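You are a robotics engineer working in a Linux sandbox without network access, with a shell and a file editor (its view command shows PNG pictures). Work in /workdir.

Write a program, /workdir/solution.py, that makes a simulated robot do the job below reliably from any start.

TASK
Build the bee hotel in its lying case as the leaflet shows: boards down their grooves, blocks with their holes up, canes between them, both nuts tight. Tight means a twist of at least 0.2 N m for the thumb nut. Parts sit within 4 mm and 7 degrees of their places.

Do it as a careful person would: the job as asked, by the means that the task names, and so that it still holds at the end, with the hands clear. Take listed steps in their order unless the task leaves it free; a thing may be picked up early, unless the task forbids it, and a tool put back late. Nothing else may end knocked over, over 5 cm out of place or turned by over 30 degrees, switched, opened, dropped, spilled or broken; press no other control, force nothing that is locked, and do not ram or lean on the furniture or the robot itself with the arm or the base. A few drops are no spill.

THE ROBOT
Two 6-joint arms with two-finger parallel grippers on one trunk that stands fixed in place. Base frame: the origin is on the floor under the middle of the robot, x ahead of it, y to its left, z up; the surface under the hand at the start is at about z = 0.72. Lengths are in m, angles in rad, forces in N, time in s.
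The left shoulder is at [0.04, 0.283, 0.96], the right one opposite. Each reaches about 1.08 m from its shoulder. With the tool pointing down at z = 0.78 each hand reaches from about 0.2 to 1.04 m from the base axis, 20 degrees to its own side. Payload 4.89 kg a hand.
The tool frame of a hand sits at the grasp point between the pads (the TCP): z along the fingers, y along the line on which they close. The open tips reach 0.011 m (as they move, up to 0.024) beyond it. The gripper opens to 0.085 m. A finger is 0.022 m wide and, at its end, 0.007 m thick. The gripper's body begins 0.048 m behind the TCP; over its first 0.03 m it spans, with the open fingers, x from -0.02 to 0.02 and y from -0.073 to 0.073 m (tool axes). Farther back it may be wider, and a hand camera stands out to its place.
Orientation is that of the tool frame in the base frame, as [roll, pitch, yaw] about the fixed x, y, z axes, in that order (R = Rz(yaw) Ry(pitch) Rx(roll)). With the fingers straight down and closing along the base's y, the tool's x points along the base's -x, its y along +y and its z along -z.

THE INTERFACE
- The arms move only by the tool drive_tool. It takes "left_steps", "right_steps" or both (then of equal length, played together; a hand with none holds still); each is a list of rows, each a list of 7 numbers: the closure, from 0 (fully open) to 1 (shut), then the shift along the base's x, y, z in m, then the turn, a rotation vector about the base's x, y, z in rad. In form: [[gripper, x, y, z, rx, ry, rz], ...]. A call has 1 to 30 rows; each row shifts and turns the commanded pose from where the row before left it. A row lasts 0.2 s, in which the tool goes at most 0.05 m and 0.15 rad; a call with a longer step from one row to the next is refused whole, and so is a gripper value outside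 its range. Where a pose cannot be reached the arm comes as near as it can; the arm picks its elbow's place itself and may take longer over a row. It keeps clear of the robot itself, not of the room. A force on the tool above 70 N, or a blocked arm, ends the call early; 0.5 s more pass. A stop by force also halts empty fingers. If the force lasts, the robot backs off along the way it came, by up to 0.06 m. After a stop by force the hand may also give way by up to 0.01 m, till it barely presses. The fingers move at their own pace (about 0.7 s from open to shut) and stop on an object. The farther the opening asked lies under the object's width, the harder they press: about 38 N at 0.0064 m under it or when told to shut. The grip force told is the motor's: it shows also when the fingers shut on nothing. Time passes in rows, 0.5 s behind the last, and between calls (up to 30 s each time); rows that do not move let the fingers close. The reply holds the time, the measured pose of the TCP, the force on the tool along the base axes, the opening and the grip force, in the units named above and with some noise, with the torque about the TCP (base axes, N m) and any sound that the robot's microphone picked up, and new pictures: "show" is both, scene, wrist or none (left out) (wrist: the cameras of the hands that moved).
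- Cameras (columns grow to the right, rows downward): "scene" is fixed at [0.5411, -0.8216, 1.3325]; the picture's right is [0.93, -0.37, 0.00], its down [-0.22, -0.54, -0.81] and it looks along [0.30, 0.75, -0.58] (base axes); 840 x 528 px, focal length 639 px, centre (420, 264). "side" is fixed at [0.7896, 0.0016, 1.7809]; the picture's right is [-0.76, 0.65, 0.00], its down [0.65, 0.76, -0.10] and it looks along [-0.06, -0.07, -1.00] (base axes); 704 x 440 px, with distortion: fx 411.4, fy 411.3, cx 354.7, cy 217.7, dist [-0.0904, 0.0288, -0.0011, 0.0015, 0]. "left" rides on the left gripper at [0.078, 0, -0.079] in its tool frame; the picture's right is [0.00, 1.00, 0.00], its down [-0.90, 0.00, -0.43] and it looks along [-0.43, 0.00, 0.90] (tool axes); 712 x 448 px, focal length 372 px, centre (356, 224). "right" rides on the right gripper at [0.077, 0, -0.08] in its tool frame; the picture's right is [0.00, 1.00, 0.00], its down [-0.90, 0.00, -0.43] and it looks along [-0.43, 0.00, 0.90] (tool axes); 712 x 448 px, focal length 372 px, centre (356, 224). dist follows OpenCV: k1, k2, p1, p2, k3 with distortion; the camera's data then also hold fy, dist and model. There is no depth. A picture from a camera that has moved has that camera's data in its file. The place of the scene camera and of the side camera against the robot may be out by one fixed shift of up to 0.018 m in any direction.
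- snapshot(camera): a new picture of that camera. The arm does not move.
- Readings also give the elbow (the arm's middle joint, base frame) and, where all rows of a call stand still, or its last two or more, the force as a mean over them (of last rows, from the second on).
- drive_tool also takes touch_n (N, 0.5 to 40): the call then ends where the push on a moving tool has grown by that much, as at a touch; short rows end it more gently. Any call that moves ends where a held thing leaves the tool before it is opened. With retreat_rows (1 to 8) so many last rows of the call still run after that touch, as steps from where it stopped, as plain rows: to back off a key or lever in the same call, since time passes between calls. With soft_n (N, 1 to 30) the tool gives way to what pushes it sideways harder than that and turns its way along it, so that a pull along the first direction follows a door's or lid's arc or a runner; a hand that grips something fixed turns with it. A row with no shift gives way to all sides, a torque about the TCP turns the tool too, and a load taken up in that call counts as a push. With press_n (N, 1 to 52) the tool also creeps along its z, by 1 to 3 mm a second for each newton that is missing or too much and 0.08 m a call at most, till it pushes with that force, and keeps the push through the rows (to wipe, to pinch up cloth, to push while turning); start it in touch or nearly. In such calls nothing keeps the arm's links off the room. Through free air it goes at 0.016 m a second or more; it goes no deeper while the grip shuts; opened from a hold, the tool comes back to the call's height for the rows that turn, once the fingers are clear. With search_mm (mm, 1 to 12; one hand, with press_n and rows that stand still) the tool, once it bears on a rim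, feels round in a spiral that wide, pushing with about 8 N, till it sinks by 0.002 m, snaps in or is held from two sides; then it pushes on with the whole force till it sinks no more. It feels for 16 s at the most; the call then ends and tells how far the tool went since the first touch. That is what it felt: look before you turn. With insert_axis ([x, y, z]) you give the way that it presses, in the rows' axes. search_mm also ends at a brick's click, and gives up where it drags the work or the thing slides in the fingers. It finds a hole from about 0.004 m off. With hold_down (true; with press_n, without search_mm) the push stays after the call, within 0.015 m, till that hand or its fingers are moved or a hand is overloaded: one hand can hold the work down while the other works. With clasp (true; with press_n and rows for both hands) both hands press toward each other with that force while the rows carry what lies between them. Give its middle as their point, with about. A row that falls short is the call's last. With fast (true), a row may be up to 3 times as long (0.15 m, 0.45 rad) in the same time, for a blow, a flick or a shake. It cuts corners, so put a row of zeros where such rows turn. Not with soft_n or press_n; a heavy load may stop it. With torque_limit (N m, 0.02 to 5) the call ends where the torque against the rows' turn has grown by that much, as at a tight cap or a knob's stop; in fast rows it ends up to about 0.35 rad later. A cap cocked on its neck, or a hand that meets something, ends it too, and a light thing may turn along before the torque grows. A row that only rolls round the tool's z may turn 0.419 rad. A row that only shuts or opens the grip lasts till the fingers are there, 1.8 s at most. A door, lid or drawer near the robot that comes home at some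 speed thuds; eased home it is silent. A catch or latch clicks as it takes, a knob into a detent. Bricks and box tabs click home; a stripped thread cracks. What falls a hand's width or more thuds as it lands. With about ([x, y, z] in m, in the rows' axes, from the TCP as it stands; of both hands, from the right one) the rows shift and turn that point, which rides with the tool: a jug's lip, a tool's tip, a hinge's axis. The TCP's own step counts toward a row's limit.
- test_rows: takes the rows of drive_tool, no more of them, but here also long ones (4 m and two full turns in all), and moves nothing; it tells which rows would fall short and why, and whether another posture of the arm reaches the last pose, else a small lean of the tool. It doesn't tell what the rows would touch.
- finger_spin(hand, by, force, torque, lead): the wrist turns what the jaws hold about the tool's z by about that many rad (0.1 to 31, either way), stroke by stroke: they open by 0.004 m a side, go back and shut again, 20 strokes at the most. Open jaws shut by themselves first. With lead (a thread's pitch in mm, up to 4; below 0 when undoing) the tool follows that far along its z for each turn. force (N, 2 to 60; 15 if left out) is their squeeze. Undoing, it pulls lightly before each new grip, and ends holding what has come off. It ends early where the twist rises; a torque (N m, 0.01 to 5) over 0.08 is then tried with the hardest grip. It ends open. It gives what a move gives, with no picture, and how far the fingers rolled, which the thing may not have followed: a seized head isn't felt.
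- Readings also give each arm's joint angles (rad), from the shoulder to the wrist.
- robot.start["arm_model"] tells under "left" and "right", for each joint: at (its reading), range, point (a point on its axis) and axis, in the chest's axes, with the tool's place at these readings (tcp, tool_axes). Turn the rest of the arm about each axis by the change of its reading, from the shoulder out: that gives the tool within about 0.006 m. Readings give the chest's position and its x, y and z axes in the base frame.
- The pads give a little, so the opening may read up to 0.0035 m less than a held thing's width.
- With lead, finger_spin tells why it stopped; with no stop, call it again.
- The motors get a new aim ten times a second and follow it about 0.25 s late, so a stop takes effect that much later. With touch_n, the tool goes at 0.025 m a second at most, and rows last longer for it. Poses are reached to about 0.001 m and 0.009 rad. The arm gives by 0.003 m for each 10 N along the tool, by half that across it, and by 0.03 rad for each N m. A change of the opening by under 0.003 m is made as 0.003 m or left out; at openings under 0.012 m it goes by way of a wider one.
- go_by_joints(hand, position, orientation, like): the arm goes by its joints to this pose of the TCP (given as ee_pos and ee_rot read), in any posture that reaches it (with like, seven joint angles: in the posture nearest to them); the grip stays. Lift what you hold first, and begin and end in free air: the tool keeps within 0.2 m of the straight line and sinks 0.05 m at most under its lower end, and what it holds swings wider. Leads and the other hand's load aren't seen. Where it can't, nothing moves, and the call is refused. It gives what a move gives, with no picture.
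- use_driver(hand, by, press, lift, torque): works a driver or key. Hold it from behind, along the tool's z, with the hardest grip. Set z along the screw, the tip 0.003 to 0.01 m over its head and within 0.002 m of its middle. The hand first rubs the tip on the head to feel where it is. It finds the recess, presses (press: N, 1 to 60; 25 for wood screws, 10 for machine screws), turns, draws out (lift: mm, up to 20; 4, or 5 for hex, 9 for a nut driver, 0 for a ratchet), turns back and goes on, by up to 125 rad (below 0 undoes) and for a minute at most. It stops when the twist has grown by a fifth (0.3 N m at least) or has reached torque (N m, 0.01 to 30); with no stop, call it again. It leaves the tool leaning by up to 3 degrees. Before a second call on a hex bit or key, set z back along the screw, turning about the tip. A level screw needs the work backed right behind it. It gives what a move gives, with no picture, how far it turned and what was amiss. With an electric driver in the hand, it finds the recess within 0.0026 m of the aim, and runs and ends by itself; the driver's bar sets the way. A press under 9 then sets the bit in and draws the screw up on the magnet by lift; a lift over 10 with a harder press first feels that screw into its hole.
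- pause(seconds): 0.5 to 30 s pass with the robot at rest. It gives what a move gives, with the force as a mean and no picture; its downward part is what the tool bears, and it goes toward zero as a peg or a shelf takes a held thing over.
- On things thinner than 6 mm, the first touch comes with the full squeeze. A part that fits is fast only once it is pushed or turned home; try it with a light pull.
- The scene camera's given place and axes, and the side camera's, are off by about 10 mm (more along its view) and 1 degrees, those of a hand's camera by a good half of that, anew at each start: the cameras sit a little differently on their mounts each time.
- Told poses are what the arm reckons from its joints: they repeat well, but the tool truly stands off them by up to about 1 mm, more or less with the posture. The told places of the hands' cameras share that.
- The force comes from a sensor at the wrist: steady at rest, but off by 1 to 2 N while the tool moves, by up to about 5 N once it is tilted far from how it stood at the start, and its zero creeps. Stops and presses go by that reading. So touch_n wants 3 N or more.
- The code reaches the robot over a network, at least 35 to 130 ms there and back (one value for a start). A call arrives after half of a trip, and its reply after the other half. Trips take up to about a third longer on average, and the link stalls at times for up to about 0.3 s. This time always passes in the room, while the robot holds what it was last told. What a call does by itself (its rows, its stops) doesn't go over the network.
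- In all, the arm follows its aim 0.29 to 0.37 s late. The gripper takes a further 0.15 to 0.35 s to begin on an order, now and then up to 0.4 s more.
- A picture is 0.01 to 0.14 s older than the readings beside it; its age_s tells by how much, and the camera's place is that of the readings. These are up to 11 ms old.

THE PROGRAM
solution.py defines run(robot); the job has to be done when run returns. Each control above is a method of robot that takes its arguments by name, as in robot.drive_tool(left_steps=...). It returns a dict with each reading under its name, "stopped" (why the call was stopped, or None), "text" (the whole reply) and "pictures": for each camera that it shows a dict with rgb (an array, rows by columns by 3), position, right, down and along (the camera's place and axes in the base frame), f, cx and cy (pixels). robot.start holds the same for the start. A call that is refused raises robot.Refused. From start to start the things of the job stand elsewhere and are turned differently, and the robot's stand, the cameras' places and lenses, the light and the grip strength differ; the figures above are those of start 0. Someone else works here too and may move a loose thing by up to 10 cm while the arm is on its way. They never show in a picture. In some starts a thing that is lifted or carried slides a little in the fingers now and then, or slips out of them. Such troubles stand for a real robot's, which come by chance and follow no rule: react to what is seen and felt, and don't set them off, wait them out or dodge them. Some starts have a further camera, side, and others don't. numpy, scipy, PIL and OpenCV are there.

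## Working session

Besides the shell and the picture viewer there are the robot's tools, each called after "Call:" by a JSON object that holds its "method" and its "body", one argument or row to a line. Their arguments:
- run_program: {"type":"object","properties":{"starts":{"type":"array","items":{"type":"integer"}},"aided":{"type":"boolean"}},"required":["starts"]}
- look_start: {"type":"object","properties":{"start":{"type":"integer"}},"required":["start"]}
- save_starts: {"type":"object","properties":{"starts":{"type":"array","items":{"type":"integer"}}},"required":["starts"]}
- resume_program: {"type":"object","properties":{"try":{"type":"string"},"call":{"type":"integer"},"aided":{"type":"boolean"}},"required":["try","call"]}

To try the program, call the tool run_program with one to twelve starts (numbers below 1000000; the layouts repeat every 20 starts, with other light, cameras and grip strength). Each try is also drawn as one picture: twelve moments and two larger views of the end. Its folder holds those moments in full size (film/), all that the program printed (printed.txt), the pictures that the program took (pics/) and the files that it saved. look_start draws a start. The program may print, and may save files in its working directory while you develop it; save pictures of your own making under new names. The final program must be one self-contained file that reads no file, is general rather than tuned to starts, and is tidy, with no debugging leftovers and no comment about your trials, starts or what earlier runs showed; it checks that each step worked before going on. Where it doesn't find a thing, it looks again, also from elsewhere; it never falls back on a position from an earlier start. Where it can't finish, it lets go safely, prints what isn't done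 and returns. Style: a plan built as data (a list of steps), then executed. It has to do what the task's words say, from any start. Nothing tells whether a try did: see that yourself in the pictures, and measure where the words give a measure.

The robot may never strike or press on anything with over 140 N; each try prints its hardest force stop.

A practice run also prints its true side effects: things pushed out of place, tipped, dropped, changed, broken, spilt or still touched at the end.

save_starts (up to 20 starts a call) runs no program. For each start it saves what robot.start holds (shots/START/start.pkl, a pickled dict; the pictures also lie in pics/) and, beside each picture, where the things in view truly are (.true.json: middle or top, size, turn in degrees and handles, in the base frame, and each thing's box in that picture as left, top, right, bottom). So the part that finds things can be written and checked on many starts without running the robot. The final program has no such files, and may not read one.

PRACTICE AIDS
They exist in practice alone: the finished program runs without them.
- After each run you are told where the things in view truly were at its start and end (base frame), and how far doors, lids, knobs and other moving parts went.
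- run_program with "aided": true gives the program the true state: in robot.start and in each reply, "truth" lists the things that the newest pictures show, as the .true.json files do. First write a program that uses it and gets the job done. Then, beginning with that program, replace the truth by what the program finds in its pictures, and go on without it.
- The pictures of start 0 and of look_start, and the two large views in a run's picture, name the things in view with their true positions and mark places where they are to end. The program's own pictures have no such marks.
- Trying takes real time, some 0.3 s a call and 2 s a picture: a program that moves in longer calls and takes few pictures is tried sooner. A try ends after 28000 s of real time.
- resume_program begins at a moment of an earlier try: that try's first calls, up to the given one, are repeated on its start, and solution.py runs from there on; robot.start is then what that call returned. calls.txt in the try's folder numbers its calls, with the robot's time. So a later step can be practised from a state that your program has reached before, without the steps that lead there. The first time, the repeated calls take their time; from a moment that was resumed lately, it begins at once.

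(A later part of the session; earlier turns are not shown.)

Call:
{"method": "run_program", "body": {
  "starts": [2,6,10,12,3],
  "aided": true
}}

```text
start 2: the program ran to its end; ended at 499 s after 250 calls; force stops 0; side effects: none; picture: runs/017_start2/film.png
truly, at the start (base frame, m): hotel case middle [0.792, -0.129, 0.754], turned -94.0 degrees; grooved shelf middle [0.925, 0.186, 0.75], turned -96.0 degrees; divider middle [0.884, 0.251, 0.75], turned -96.0 degrees; divider middle [0.871, 0.132, 0.75], turned -96.0 degrees; timber block middle [0.813, -0.313, 0.752], turned -72.0 degrees; timber block middle [0.749, -0.382, 0.752], turned -97.0 degrees; clay block middle [0.877, -0.298, 0.752], turned -94.0 degrees; clay block middle [0.894, -0.407, 0.752], turned -107.0 degrees; bamboo cane middle [0.642, 0.025, 0.753], turned -57.0 degrees; bamboo cane middle [0.71, 0.084, 0.753], turned -119.0 degrees; bamboo cane middle [0.809, 0.115, 0.753], turned -170.0 degrees; bamboo cane middle [0.83, 0.03, 0.753], turned -124.0 degrees; bamboo cane middle [0.585, 0.122, 0.753], turned -102.0 degrees; bamboo cane middle [0.646, 0.107, 0.753], turned -90.0 degrees; yellow gable middle [0.511, -0.278, 0.733], turned 62.0 degrees; thumb nut middle [0.76, 0.264, 0.732], turned -72.0 degrees
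truly, at the end (base frame, m): hotel case middle [0.792, -0.129, 0.754], turned -94.0 degrees; grooved shelf middle [0.924, 0.186, 0.75], turned -97.0 degrees; divider middle [0.883, 0.25, 0.75], turned -96.0 degrees; divider middle [0.869, 0.132, 0.75], turned -97.0 degrees; timber block middle [0.816, -0.316, 0.752], turned -73.0 degrees; timber block middle [0.749, -0.382, 0.752], turned -97.0 degrees; clay block middle [0.877, -0.298, 0.752], turned -92.0 degrees; clay block middle [0.834, -0.415, 0.752], turned -114.0 degrees; bamboo cane middle [0.642, 0.025, 0.753], turned -57.0 degrees; bamboo cane middle [0.747, 0.089, 0.733], turned -82.0 degrees; bamboo cane middle [0.809, 0.115, 0.753], turned -170.0 degrees; bamboo cane middle [0.83, 0.03, 0.753], turned -124.0 degrees; bamboo cane middle [0.572, 0.172, 0.733], turned -162.0 degrees; bamboo cane middle [0.645, 0.107, 0.753], turned -108.0 degrees; yellow gable middle [0.508, -0.275, 0.733], turned 64.0 degrees; thumb nut middle [0.76, 0.263, 0.732], turned -71.0 degrees
troubles [164] built 0

start 6: the program ran to its end; ended at 506 s after 243 calls; force stops 0; side effects: none; picture: runs/017_start6/film.png
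truly, at the start (base frame, m): hotel case middle [0.805, -0.048, 0.754], turned -96.0 degrees; grooved shelf middle [0.888, 0.223, 0.75], turned -95.0 degrees; divider middle [0.846, 0.287, 0.75], turned -95.0 degrees; divider middle [0.835, 0.168, 0.75], turned -95.0 degrees; timber block middle [0.766, -0.253, 0.752], turned -60.0 degrees; timber block middle [0.822, -0.366, 0.752], turned -94.0 degrees; clay block middle [0.917, -0.219, 0.752], turned -87.0 degrees; clay block middle [0.891, -0.329, 0.752], turned -107.0 degrees; bamboo cane middle [0.609, 0.013, 0.753], turned -54.0 degrees; bamboo cane middle [0.668, 0.126, 0.753], turned -76.0 degrees; bamboo cane middle [0.777, 0.138, 0.753], turned 136.0 degrees; bamboo cane middle [0.648, 0.223, 0.753], turned 153.0 degrees; bamboo cane middle [0.598, 0.251, 0.753], turned -102.0 degrees; bamboo cane middle [0.701, 0.238, 0.753], turned -85.0 degrees; yellow gable middle [0.632, -0.276, 0.733], turned 46.0 degrees; thumb nut middle [0.762, 0.315, 0.732], turned -9.0 degrees
truly, at the end (base frame, m): hotel case middle [0.805, -0.048, 0.754], turned -96.0 degrees; grooved shelf middle [0.888, 0.222, 0.75], turned -96.0 degrees; divider middle [0.846, 0.296, 0.75], turned -95.0 degrees; divider middle [0.789, 0.146, 0.724], turned -80.0 degrees; timber block middle [0.765, -0.254, 0.752], turned -61.0 degrees; timber block middle [0.82, -0.368, 0.752], turned -87.0 degrees; clay block middle [0.918, -0.219, 0.752], turned -90.0 degrees; clay block middle [0.892, -0.329, 0.752], turned -104.0 degrees; bamboo cane middle [0.609, 0.013, 0.753], turned -54.0 degrees; bamboo cane middle [0.737, 0.171, 0.732], turned -150.0 degrees; bamboo cane middle [0.739, 0.075, 0.733], turned -81.0 degrees; bamboo cane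 middle [0.652, 0.174, 0.733], turned -170.0 degrees; bamboo cane middle [0.649, 0.245, 0.733], turned -96.0 degrees; bamboo cane middle [0.701, 0.238, 0.753], turned -85.0 degrees; yellow gable middle [0.627, -0.272, 0.733], turned 47.0 degrees; thumb nut middle [0.77, 0.273, 0.732], turned 41.0 degrees
troubles None built 0

start 10: the program ran to its end; ended at 543 s after 262 calls; force stops 0; side effects: bh cane2 on the floor; picture: runs/017_start10/film.png
truly, at the start (base frame, m): hotel case middle [0.718, -0.067, 0.754], turned -87.0 degrees; grooved shelf middle [0.897, 0.203, 0.75], turned -91.0 degrees; divider middle [0.85, 0.264, 0.75], turned -91.0 degrees; divider middle [0.848, 0.144, 0.75], turned -91.0 degrees; timber block middle [0.815, -0.256, 0.752], turned -73.0 degrees; timber block middle [0.817, -0.334, 0.752], turned -84.0 degrees; clay block middle [0.888, -0.255, 0.752], turned -91.0 degrees; clay block middle [0.875, -0.366, 0.752], turned -94.0 degrees; bamboo cane middle [0.687, 0.093, 0.753], turned -4.0 degrees; bamboo cane middle [0.878, 0.042, 0.753], turned -81.0 degrees; bamboo cane middle [0.633, 0.167, 0.753], turned -114.0 degrees; bamboo cane middle [0.768, 0.124, 0.753], turned -90.0 degrees; bamboo cane middle [0.725, 0.236, 0.753], turned -99.0 degrees; bamboo cane middle [0.781, 0.254, 0.753], turned -59.0 degrees; yellow gable middle [0.653, -0.318, 0.733], turned 29.0 degrees; thumb nut middle [0.853, 0.38, 0.732], turned 51.0 degrees
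truly, at the end (base frame, m): hotel case middle [0.718, -0.067, 0.754], turned -87.0 degrees; grooved shelf middle [0.903, 0.203, 0.75], turned -91.0 degrees; divider middle [0.851, 0.264, 0.75], turned -92.0 degrees; divider middle [0.868, 0.14, 0.741], turned -91.0 degrees; timber block middle [0.789, -0.263, 0.752], turned -107.0 degrees; timber block middle [0.82, -0.367, 0.752], turned -114.0 degrees; clay block middle [0.842, -0.309, 0.745], turned -35.0 degrees; clay block middle [0.875, -0.367, 0.752], turned -90.0 degrees; bamboo cane middle [0.62, 0.112, 0.733], turned -59.0 degrees; bamboo cane middle [0.903, -0.01, 0.733], turned -135.0 degrees; bamboo cane middle [0.345, 0.391, 0.013], turned 102.0 degrees; bamboo cane middle [0.765, 0.177, 0.733], turned -7.0 degrees; bamboo cane middle [0.724, 0.236, 0.753], turned -105.0 degrees; bamboo cane middle [0.781, 0.254, 0.753], turned -59.0 degrees; yellow gable middle [0.651, -0.313, 0.733], turned 29.0 degrees; thumb nut middle [0.801, 0.412, 0.732], turned 87.0 degrees
troubles [77] built 0

start 12: the program ran to its end; ended at 529 s after 254 calls; force stops 0; side effects: none; picture: runs/017_start12/film.png
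truly, at the start (base frame, m): hotel case middle [0.689, -0.131, 0.754], turned -91.0 degrees; grooved shelf middle [0.836, 0.156, 0.75], turned -99.0 degrees; divider middle [0.798, 0.223, 0.75], turned -99.0 degrees; divider middle [0.779, 0.105, 0.75], turned -99.0 degrees; timber block middle [0.761, -0.31, 0.752], turned -56.0 degrees; timber block middle [0.759, -0.42, 0.752], turned 44.0 degrees; clay block middle [0.86, -0.312, 0.752], turned -90.0 degrees; clay block middle [0.844, -0.385, 0.752], turned -110.0 degrees; bamboo cane middle [0.658, 0.028, 0.753], turned -91.0 degrees; bamboo cane middle [0.629, 0.084, 0.753], turned -77.0 degrees; bamboo cane middle [0.588, 0.133, 0.753], turned -138.0 degrees; bamboo cane middle [0.682, 0.136, 0.753], turned -95.0 degrees; bamboo cane middle [0.584, 0.23, 0.753], turned -87.0 degrees; bamboo cane middle [0.699, 0.207, 0.753], turned -123.0 degrees; yellow gable middle [0.542, -0.377, 0.733], turned -92.0 degrees; thumb nut middle [0.657, 0.354, 0.732], turned -147.0 degrees
truly, at the end (base frame, m): hotel case middle [0.689, -0.131, 0.754], turned -91.0 degrees; grooved shelf middle [0.835, 0.156, 0.75], turned -99.0 degrees; divider middle [0.797, 0.224, 0.75], turned -99.0 degrees; divider middle [0.778, 0.105, 0.75], turned -99.0 degrees; timber block middle [0.761, -0.31, 0.752], turned -57.0 degrees; timber block middle [0.711, -0.472, 0.745], turned -94.0 degrees; clay block middle [0.86, -0.312, 0.752], turned -90.0 degrees; clay block middle [0.847, -0.387, 0.752], turned -121.0 degrees; bamboo cane middle [0.654, 0.007, 0.733], turned 0.0 degrees; bamboo cane middle [0.629, 0.084, 0.753], turned -77.0 degrees; bamboo cane middle [0.594, 0.053, 0.733], turned -174.0 degrees; bamboo cane middle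 [0.756, 0.18, 0.732], turned 143.0 degrees; bamboo cane middle [0.584, 0.23, 0.753], turned -87.0 degrees; bamboo cane middle [0.69, 0.262, 0.733], turned -175.0 degrees; yellow gable middle [0.55, -0.377, 0.733], turned -92.0 degrees; thumb nut middle [0.656, 0.347, 0.732], turned -134.0 degrees
troubles [107] built 0

start 3: the program ran to its end; ended at 526 s after 257 calls; force stops 0; side effects: none; picture: runs/017_start3/film.png
truly, at the start (base frame, m): hotel case middle [0.688, -0.105, 0.754], turned -88.0 degrees; grooved shelf middle [0.815, 0.148, 0.75], turned -90.0 degrees; divider middle [0.768, 0.208, 0.75], turned -90.0 degrees; divider middle [0.767, 0.088, 0.75], turned -90.0 degrees; timber block middle [0.769, -0.274, 0.752], turned -37.0 degrees; timber block middle [0.828, -0.393, 0.752], turned -134.0 degrees; clay block middle [0.844, -0.224, 0.752], turned -102.0 degrees; clay block middle [0.848, -0.303, 0.752], turned 103.0 degrees; bamboo cane middle [0.634, 0.077, 0.753], turned -63.0 degrees; bamboo cane middle [0.722, 0.087, 0.753], turned -96.0 degrees; bamboo cane middle [0.582, 0.118, 0.753], turned -78.0 degrees; bamboo cane middle [0.706, 0.133, 0.753], turned -76.0 degrees; bamboo cane middle [0.671, 0.242, 0.753], turned -105.0 degrees; bamboo cane middle [0.717, 0.178, 0.753], turned -86.0 degrees; yellow gable middle [0.606, -0.328, 0.733], turned -81.0 degrees; thumb nut middle [0.815, 0.322, 0.732], turned -109.0 degrees
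truly, at the end (base frame, m): hotel case middle [0.689, -0.105, 0.754], turned -88.0 degrees; grooved shelf middle [0.81, 0.122, 0.74], turned -87.0 degrees; divider middle [0.726, 0.188, 0.724], turned -84.0 degrees; divider middle [0.766, 0.089, 0.75], turned -90.0 degrees; timber block middle [0.77, -0.274, 0.752], turned -38.0 degrees; timber block middle [0.826, -0.393, 0.752], turned -135.0 degrees; clay block middle [0.843, -0.224, 0.752], turned -101.0 degrees; clay block middle [0.843, -0.3, 0.752], turned 102.0 degrees; bamboo cane middle [0.655, 0.047, 0.733], turned -133.0 degrees; bamboo cane middle [0.722, 0.087, 0.753], turned -96.0 degrees; bamboo cane middle [0.582, 0.118, 0.753], turned -78.0 degrees; bamboo cane middle [0.635, 0.094, 0.733], turned -62.0 degrees; bamboo cane middle [0.692, 0.188, 0.738], turned -52.0 degrees; bamboo cane middle [0.671, 0.154, 0.732], turned -81.0 degrees; yellow gable middle [0.61, -0.328, 0.733], turned -82.0 degrees; thumb nut middle [0.815, 0.323, 0.732], turned -116.0 degrees
troubles [192] built 0
```

```bash
cd /workdir && grep -H -E "DROP|skip|TROUBLE" runs/017_start*/log.txt | grep -v "'tilt', 0," | grep -v TROUBLE | sed -E "s/runs.017_start//; s/.log.txt:\[ *([0-9]+) +[0-9.]+\]/:\1/; s/DROP //; s/[',]//g; s/np.float64//g" | cut -c1-110; grep -h DROP runs/017_start*/log.txt | sed -E 's/.*DROP ([a-z]+).*/\1/' | sort | uniq -c | tr '\n' ' '
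```

```text
10:75 divider 0.083 True ((19 -4) 0.741 tilt 80 [0.732 0.749])
10:77 skip the shelf is not where it was
10:101 nut 0.083 False ((-52 32) 0.732 tilt 180 [0.72 0.744])
10:165 clay block 0.083 True ((-45 -54) 0.745 tilt 90 [0.72 0.77])
10:181 cane 0.083 True ((-4 53) 0.733 tilt 90 [0.719 0.746])
10:196 cane 0.083 False ((-81 42) 0.732 tilt 90 [0.718 0.747])
10:231 cane 0.083 True ((25 -51) 0.733 tilt 90 [0.715 0.75])
10:246 cane 0.045 False ((-15 -61) 0.733 tilt 90 [0.715 0.75])
12:107 skip the nut is not between the fingers
12:127 timber block 0.083 False ((-48 -51) 0.745 tilt 90 [0.72 0.77])
12:190 cane 0.083 False ((-5 53) 0.733 tilt 90 [0.715 0.75])
12:223 cane 0.045 False ((-5 -20) 0.733 tilt 90 [0.718 0.747])
2:164 skip the clay block is not between the fingers
2:217 cane 0.083 False ((36 5) 0.733 tilt 90 [0.717 0.748])
2:234 cane 0.083 True ((-13 50) 0.733 tilt 90 [0.715 0.75])
3:61 divider 0.083 True ((-41 -21) 0.724 tilt 90 [0.72 0.728])
3:96 shelf 0.083 True ((-4 -27) 0.74 tilt 90 [0.734 0.746])
3:192 skip the cane is not where it was
3:208 cane 0.06 False ((22 -30) 0.733 tilt 90 [0.718 0.747])
3:240 cane 0.083 False ((20 -54) 0.738 tilt 79 [0.719 0.758])
6:59 divider 0.083 True ((-46 -24) 0.724 tilt 90 [0.72 0.728])
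6:105 nut 0.045 False ((8 -43) 0.732 tilt 180 [0.72 0.744])
6:121 nut 0.083 False ((-113 690) 0.732 tilt 180 [0.72 0.744])
6:200 cane 0.06 False ((9 -49) 0.733 tilt 90 [0.717 0.748])
6:219 cane 0.083 True ((-16 47) 0.733 tilt 90 [0.72 0.746])
6:226 skip the cane slipped from the fingers
     17 cane       9 clay      10 divider       5 gable       9 nut       4 shelf      10 timber 
```

```bash
cd /workdir; wc -l src/*.py dev/*.py; cat dev/mk.sh
```

```text
    67 src/00_head.py
   102 src/10_shape.py
   172 src/15_parts.py
   154 src/20_vision.py
    99 src/25_match.py
   127 src/40_arm.py
    63 src/45_grips.py
   197 src/50_bench.py
   137 src/55_choice.py
   422 src/60_build.py
    62 src/90_plan.py
    39 dev/common.py
    10 dev/crop.py
    26 dev/d6.py
     4 dev/ed.py
    44 dev/lib.py
    25 dev/lib0.py
    68 dev/m1.py
    69 dev/m2.py
    72 dev/m3.py
    33 dev/m4.py
    19 dev/meas.py
    16 dev/ov.py
    10 dev/ov2.py
     6 dev/res.py
    12 dev/st.py
    25 dev/t.py
    16 dev/t1.py
    20 dev/t10.py
    29 dev/t11.py
    29 dev/t2.py
     6 dev/t3.py
    11 dev/t4.py
     7 dev/t5.py
    12 dev/t6.py
    20 dev/t7.py
    25 dev/t8.py
    18 dev/t9.py
    74 dev/trace.py
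    37 dev/x1.py
    38 dev/x2.py
    11 dev/x3.py
    13 dev/x4.py
    21 dev/x5.py
  2467 total
#!/bin/bash
# mk.sh extra...: concatenates the sources (and extra dev files) into solution.py
cd /workdir; cat src/*.py "$@" > solution.py; python3 -m py_compile solution.py
```

```bash
cd /workdir; cat src/00_head.py src/10_shape.py src/15_parts.py
```

```text
"""Builds the bee hotel in its lying case, in the order of the leaflet."""
from collections import namedtuple
from functools import lru_cache

import cv2
import numpy as np
from scipy.spatial.transform import Rotation

MM = 0.001
TABLE = 0.72                      # height of the table top
OPEN = 0.0853                     # widest opening of the fingers
UP = np.array([0.0, 0.0, 1.0])


# ------------------------------------------------------------------------------------------------
# Poses, as 4 x 4 matrices
# ------------------------------------------------------------------------------------------------
def turn(rotation_vector):
    return cv2.Rodrigues(np.asarray(rotation_vector, float))[0]


def frame(rotation=np.eye(3), position=(0, 0, 0)):
    pose = np.eye(4)
    pose[:3, :3], pose[:3, 3] = rotation, position
    return pose


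def twist(x):
    return frame(turn(x[3:6]), x[:3])


def flat(x, y, yaw=0.0, z=0.0):
    return frame(turn([0, 0, yaw]), [x, y, z])


def inverse(pose):
    return frame(pose[:3, :3].T, -pose[:3, :3].T @ pose[:3, 3])


def apply(pose, points):
    return np.asarray(points) @ pose[:3, :3].T + pose[:3, 3]


def shifted(pose, shift):
    return frame(pose[:3, :3], pose[:3, 3] + shift)


def raised(pose, height):
    return shifted(pose, height * UP)


def heading(pose):
    return np.arctan2(pose[1, 0], pose[0, 0])


def rotation_between(start, end):
    return Rotation.from_matrix(end[:3, :3] @ start[:3, :3].T).as_rotvec()


def unit(vector):
    return np.asarray(vector, float) / (np.linalg.norm(vector) + 1e-12)


def wrap(angle):
    return (angle + np.pi) % (2 * np.pi) - np.pi


# ------------------------------------------------------------------------------------------------
# Shapes
# ------------------------------------------------------------------------------------------------
class Shape:
    """Convex solids, which hide and block, and the edges that show in a picture. Sizes are in mm."""

    def __init__(self, spacing=2.5):
        self.spacing = spacing
        self.points, self.tangents = np.zeros((2, 0, 3))
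        self.solids, self.barrels = [], []

    @property
    def length(self):
        return max(len(self.points), 1)

    def add(self, points, tangents):
        self.points = np.r_[self.points, np.asarray(points) * MM]
        self.tangents = np.r_[self.tangents, np.broadcast_to(tangents, np.shape(points))]

    def line(self, start, end, count=None):
        start, end = np.array(start, float), np.array(end, float)
        count = count or max(2, round(np.linalg.norm(end - start) / self.spacing))
        self.add(start + (end - start) * np.linspace(0, 1, count + 2)[1:-1, None], unit(end - start))

    def path(self, corners, z, closed=False):
        for start, end in zip(corners, [*corners[1:], corners[0]] if closed else corners[1:]):
            self.line((*start, z), (*end, z))

    def circle(self, x, y, z, radius, count=None):
        angles = np.linspace(0, 2 * np.pi, count or max(8, round(2 * np.pi * radius / self.spacing)), False)
        cos, sin, zero = np.cos(angles), np.sin(angles), 0 * angles
        self.add(np.c_[x + radius * cos, y + radius * sin, z + zero], np.c_[-sin, cos, zero])

    def prism(self, corners, low, high):
        """A solid over a convex polygon, kept as the planes of its faces and as its corners."""
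        corners = np.array(corners, float) * MM
        normals = (np.roll(corners, -1, 0) - corners)[:, ::-1] * [1, -1]
        normals *= np.sign(((corners - corners.mean(0)) * normals).sum(1, keepdims=True))
        normals /= np.linalg.norm(normals, axis=1, keepdims=True)
        self.solids.append((np.r_[np.c_[normals, np.zeros(len(normals))], [UP, -UP]],
                            np.r_[(normals * corners).sum(1), high * MM, -low * MM],
                            np.array([(*corner, z * MM) for corner in corners for z in (low, high)])))

    def box(self, x0, x1, y0, y1, low, high):
        self.prism([(x0, y0), (x1, y0), (x1, y1), (x0, y1)], low, high)

    def cylinder(self, x, y, radius, low, high, flanks=True):
        angles = np.linspace(0, 2 * np.pi, 12, False)
        self.prism(np.c_[x + radius * np.cos(angles), y + radius * np.sin(angles)], low, high)
        if flanks:
            self.barrels.append((np.array([x, y]) * MM, radius * MM, np.arange(low + 3, high - 1, 4.0) * MM))

    def outline(self, eye):
        """All edge points with their directions, the flanks of cylinders as seen from `eye`."""
        points, tangents = [self.points], [self.tangents]
        for axis, radius, heights in self.barrels:
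            offset = eye[:2] - axis
            if np.linalg.norm(offset) > 1.5 * radius:
                for side in (-1, 1):
                    angle = np.arctan2(offset[1], offset[0]) + side * np.arccos(radius / np.linalg.norm(offset))
                    flank = axis + radius * np.array([np.cos(angle), np.sin(angle)])
                    points.append(np.c_[np.tile(flank, (len(heights), 1)), heights])
                    tangents.append(np.tile(UP, (len(heights), 1)))
        return np.concatenate(points), np.concatenate(tangents)

    def hides(self, points, eye):
        hidden = np.zeros(len(points), bool)
        for normals, levels, _ in self.solids:
            outside = points @ normals.T - levels + 0.15 * MM
            rate = (eye - points) @ normals.T
            crossing = -outside / np.where(np.abs(rate) < 1e-9, 1e-9, rate)
            enter = np.where(rate <= -1e-9, crossing, 0).max(1)
            leave = np.where(rate > -1e-9, crossing, 1).min(1)
            hidden |= np.maximum(enter, 0) < leave
        return hidden

    def distance(self, points):
        """About how far each point is outside the shape; below zero inside it."""
        return np.min([(points @ normals.T - levels).max(1) for normals, levels, _ in self.solids], 0)


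def rectangle(length, width):
    return [(x * length / 2, y * width / 2) for x, y in ((-1, -1), (1, -1), (1, 1), (-1, 1))]


def tip_reach(gap):
    """How far the finger tips stand beyond the TCP at this opening."""
    return 0.0238 - 0.0572 + np.sqrt(0.0572 ** 2 - (gap / 2 - 0.006) ** 2)


@lru_cache(None)
def finger_shape(gap):
    """The fingers in the tool frame, a little oversized, for what they hide."""
    shape, half, tip = Shape(), gap / 2 / MM, tip_reach(gap) / MM
    for side in (-1, 1):
        shape.box(-12, 12, side * half, side * (half + 9), tip - 40, tip + 1.5)
        shape.box(-13, 13, side * (half + 3), side * (half + 16), tip - 40, tip - 4)
        shape.box(-17, 17, side * (half + 1), side * (half + 33), tip - 56, tip - 35)
        shape.box(-22, 22, side * (0.8 * half + 2), side * 80, tip - 95, tip - 50)
    return shape


# ------------------------------------------------------------------------------------------------
# The kit. Each shape stands on z = 0; the case has its bottom wall's inner face at y = 0.
# ------------------------------------------------------------------------------------------------
FLOOR, WALL, ROOF, POST, STUD = 8.0, 58.0, 65.0, 50.2, 68.5     # heights in the case, mm
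ROOF_HALF = [(0, 190.2), (115.25, 95.35), (107.75, 86.25), (0, 175.7)]
TIMBER_HOLES = [(x, y) for x in (-15, 0, 15) for y in (-9, 9)]
CLAY_HOLES = [(x, y) for x in (-16.5, -5.5, 5.5, 16.5) for y in (-11, 0, 11)]


def mirrored(corners, side):
    return [(side * x, y) for x, y in corners]


def ring(radius, count=12):
    return [(radius * np.cos(angle), radius * np.sin(angle)) for angle in np.linspace(0, 2 * np.pi, count, False)]


def case_shape():
    shape = Shape()
    shape.path([(-96.9, 90), (-96.9, -11.8), (96.9, -11.8), (96.9, 90)], WALL)
    shape.path([(-25.6, 0), (25.6, 0)], WALL)
    shape.box(-97, 97, -12, -5, 0, WALL)
    shape.box(-25.5, 25.5, -12, 0, 0, WALL)
    shape.prism([(-85, 0), (85, 0), (85, 100), (0, 175), (-85, 100)], 0, FLOOR)
    shape.circle(0, 162.1, POST + 0.2, 6.1)
    shape.cylinder(0, 162, 5.8, 0, POST, False)
    for side in (-1, 1):
        shape.path(mirrored([(25.6, 0), (25.6, -5), (34.4, -5), (34.4, 0), (85, 0), (85, 78.55), (90, 78.55),
                             (90, 91.5), (85, 91.5), (85, 99.6)], side), WALL)
        shape.path(mirrored(ROOF_HALF, side), ROOF)
        shape.prism(mirrored(ROOF_HALF, side), 0, ROOF)
        for x, y in mirrored([(25.6, 0), (34.4, 0), (85, 78.55), (85, 91.5)], side):
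            shape.line((x, y, WALL - 30), (x, y, WALL), 6)
        for x0, x1, y0, y1 in (90, 97, -12, 97), (85, 97, 0, 78.5), (85, 90, 91.5, 99.6), (34.5, 97, -12, 0):
            shape.box(side * x0, side * x1, y0, y1, 0, WALL)
        shape.circle(side * 42, 110.05, POST + 0.2, 7)
        shape.circle(side * 42, 110.05, STUD, 2.1)
        shape.cylinder(side * 42, 110, 6.5, 0, POST, False)
        shape.cylinder(side * 42, 110, 2.3, POST, STUD - 0.5, False)
    return shape


def board_shape(length, thickness, grooves=()):
    shape, corners = Shape(), rectangle(length, thickness)
    near = -thickness / 2
    notches = [corner for x in grooves for corner in
               ((x - 4.45, near), (x - 4.45, near + 5), (x + 4.45, near + 5), (x + 4.45, near))]
    shape.path([corners[0], *notches, *corners[1:]], 49.8, True)
    for side in (-1, 1):
        shape.line((side * length / 2, near, 49.8), (side * length / 2, -near, 49.8), round(length / 7))
        shape.line((side * length / 2, near, 0), (side * length / 2, -near, 0), 10)
        shape.line((-length / 2, side * near, 0), (length / 2, side * near, 0), round(length / 4))
    for start, end in zip(notches, notches[1:]):
        if abs(start[0] - end[0]) < 10:
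            shape.line((*start, 49.8), (*end, 49.8), 6)
    for x, y in [*corners, *(corner for corner in notches if corner[1] == near)]:
        shape.line((x, y, 15), (x, y, 49), 8)
    shape.box(-length / 2, length / 2, near + 5, -near, 0, 49.8)
    ends = [corners[0][0], *(x for x, y in notches if y == near), corners[1][0]]
    for x0, x1 in zip(ends[::2], ends[1::2]):
        shape.box(x0, x1, near, -near, 0, 49.8)
    return shape


def rack_shape():
    """The rack, in the frame of the shelf that stands in it."""
    shape = Shape()
    shape.box(-105, 105, -61, 14, -5, 15)
    return shape


def block_shape(holes, radius):
    shape = Shape()
    shape.path(rectangle(49.5, 38.2), 63.4, True)
    shape.path(rectangle(48.8, 37.4), 0, True)
    for x, y in rectangle(49.0, 37.6):
        shape.line((x, y, 2), (x, y, 62), 14)
    for x, y in holes:
        shape.circle(x, y, 64.2, radius)
    shape.prism(rectangle(49.0, 37.6), 0, 63.5)
    return shape


def cane_shape():
    shape = Shape(2.0)
    shape.circle(0, 0, 66.2, 7.7)
    shape.circle(0, 0, 65.5, 12.0)
    shape.circle(0, 0, 0, 12.0)
    shape.cylinder(0, 0, 12.2, 0, 65.5)
    return shape


def gable_shape():
    shape, corners = Shape(), [(0, 61.2), (81.1, -5.9), (81.1, -16.6), (-81.1, -16.6), (-81.1, -5.9)]
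    lug = [(14, -4), (14, 8), (-14, 8), (-14, -4)]
    shape.path(corners, 8.2, True)
    shape.path([(3.75, 14.2), (3.75, 43.8), (-3.75, 43.8), (-3.75, 14.2)], 8.2, True)
    shape.path(lug, 25.7, True)
    for side in (-1, 1):
        shape.circle(side * 42, 0, 8.2, 3.5, 16)
    shape.prism(corners, 0, 8)
    shape.prism(lug, 8, 25.6)
    return shape


def nut_shape():
    shape = Shape()
    for z, radius in (24, 12.15), (22.6, 13), (13.6, 13):
        shape.circle(0, 0, z, radius, 36)
    for z in 2.35, 0:
        shape.circle(0, 0, z, 8.4, 24)
    shape.cylinder(0, 0, 13, 13.6, 22.6)
    for radius, low, high in (12.15, 22.6, 23.9), (5.5, 2.35, 13.6), (8.4, 0, 2.35):
        shape.cylinder(0, 0, radius, low, high, False)
    return shape


class Kind:
    """A kind of thing. Its upper face, at `level`, has `tone` at the points `face` and is dark at `holes`.

    `period` is the turn after which it looks the same (0 if it is round), `foot` how high it stands,
    and `gloss` how far its tone goes either way with the light.
    """

    def __init__(self, name, shape, level, tone, face, holes=(), period=2 * np.pi, foot=0.0, gloss=(0, 0, 1e-6)):
        self.name, self.shape, self.period = name, shape, period
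        self.level, self.foot, self.tone, self.gloss = level * MM, foot * MM, np.array(tone), np.array(gloss)
        self.face, self.holes = (np.array([(x, y, level) for x, y in points]).reshape(-1, 3) * MM
                                 for points in (face, holes))
        corners = np.concatenate([solid[2] for solid in shape.solids])
        self.height, self.radius = corners[:, 2].max(), np.linalg.norm(corners[:, :2], axis=1).max()

    def likeness(self, tones):
        shine = np.clip((tones - self.tone) @ self.gloss / (self.gloss @ self.gloss), -1, 1)
        spread = np.array([0.07, 0.11, 0.35]) + 0.2 * np.abs(self.tone)
        return np.exp(-0.5 * (((tones - self.tone - shine[..., None] * self.gloss) / spread) ** 2).sum(-1))


CASE = Kind("case", case_shape(), ROOF, (-0.44, 0.0, -0.28),
            [(side * 111.5 * k, 183 - 92 * k) for side in (-1, 1) for k in np.linspace(0.05, 0.95, 16)])
SHELF = Kind("shelf", board_shape(177.6, 11.9, (-30, 30)), 49.8, (0.05, 0.1, 0.0),
             [(x, 2) for x in range(-84, 85, 8)], foot=5)
DIVIDER = Kind("divider", board_shape(87.5, 8.0), 49.8, (0.05, 0.1, 0.0),
               [(x, 0) for x in range(-40, 41, 5)], period=np.pi, foot=5)
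TIMBER = Kind("timber block", block_shape(TIMBER_HOLES, 3.6), 63.8, (-0.02, 0.0, 0.1),
              [(x, y) for x in (-21, -7.5, 7.5, 21) for y in (-14, 0, 14)], TIMBER_HOLES, np.pi)
CLAY = Kind("clay block", block_shape(CLAY_HOLES, 2.7), 63.8, (0.48, 0.03, -0.4),
            [(x, y) for x in (-21, -11, 0, 11, 21) for y in (-5.5, 5.5)], CLAY_HOLES, np.pi)
CANE = Kind("cane", cane_shape(), 66, (-0.03, 0.13, 0.05), ring(10), ring(3, 6), 0)
GABLE = Kind("gable", gable_shape(), 8.2, (0.0, 0.52, -0.1),
             [(side * x, y) for side in (-1, 1) for x, y in ((65, -8), (52, 6), (28, -10), (28, 20), (12, 38))],
             [(0, y) for y in (24, 29, 34)])
NUT = Kind("nut", nut_shape(), 23.8, (0.08, 0.58, -0.34), ring(8) + ring(3, 4), period=0, gloss=(0.15, 0.26, -0.4))
RACK = Kind("rack", rack_shape(), 15, (0.0, 0.0, 0.0), [])
COUNTS = {CLAY: 2, TIMBER: 2, CANE: 6, GABLE: 1, NUT: 2, SHELF: 1, DIVIDER: 2}


class Thing:
    """A thing of some kind and where it was last seen."""

    def __init__(self, kind, pose, quality=0.0):
        self.kind, self.pose, self.quality = kind, pose, quality

    @property
    def solid(self):
        return self.kind.shape, self.pose

    @property
    def position(self):
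        return self.pose[:3, 3]
```

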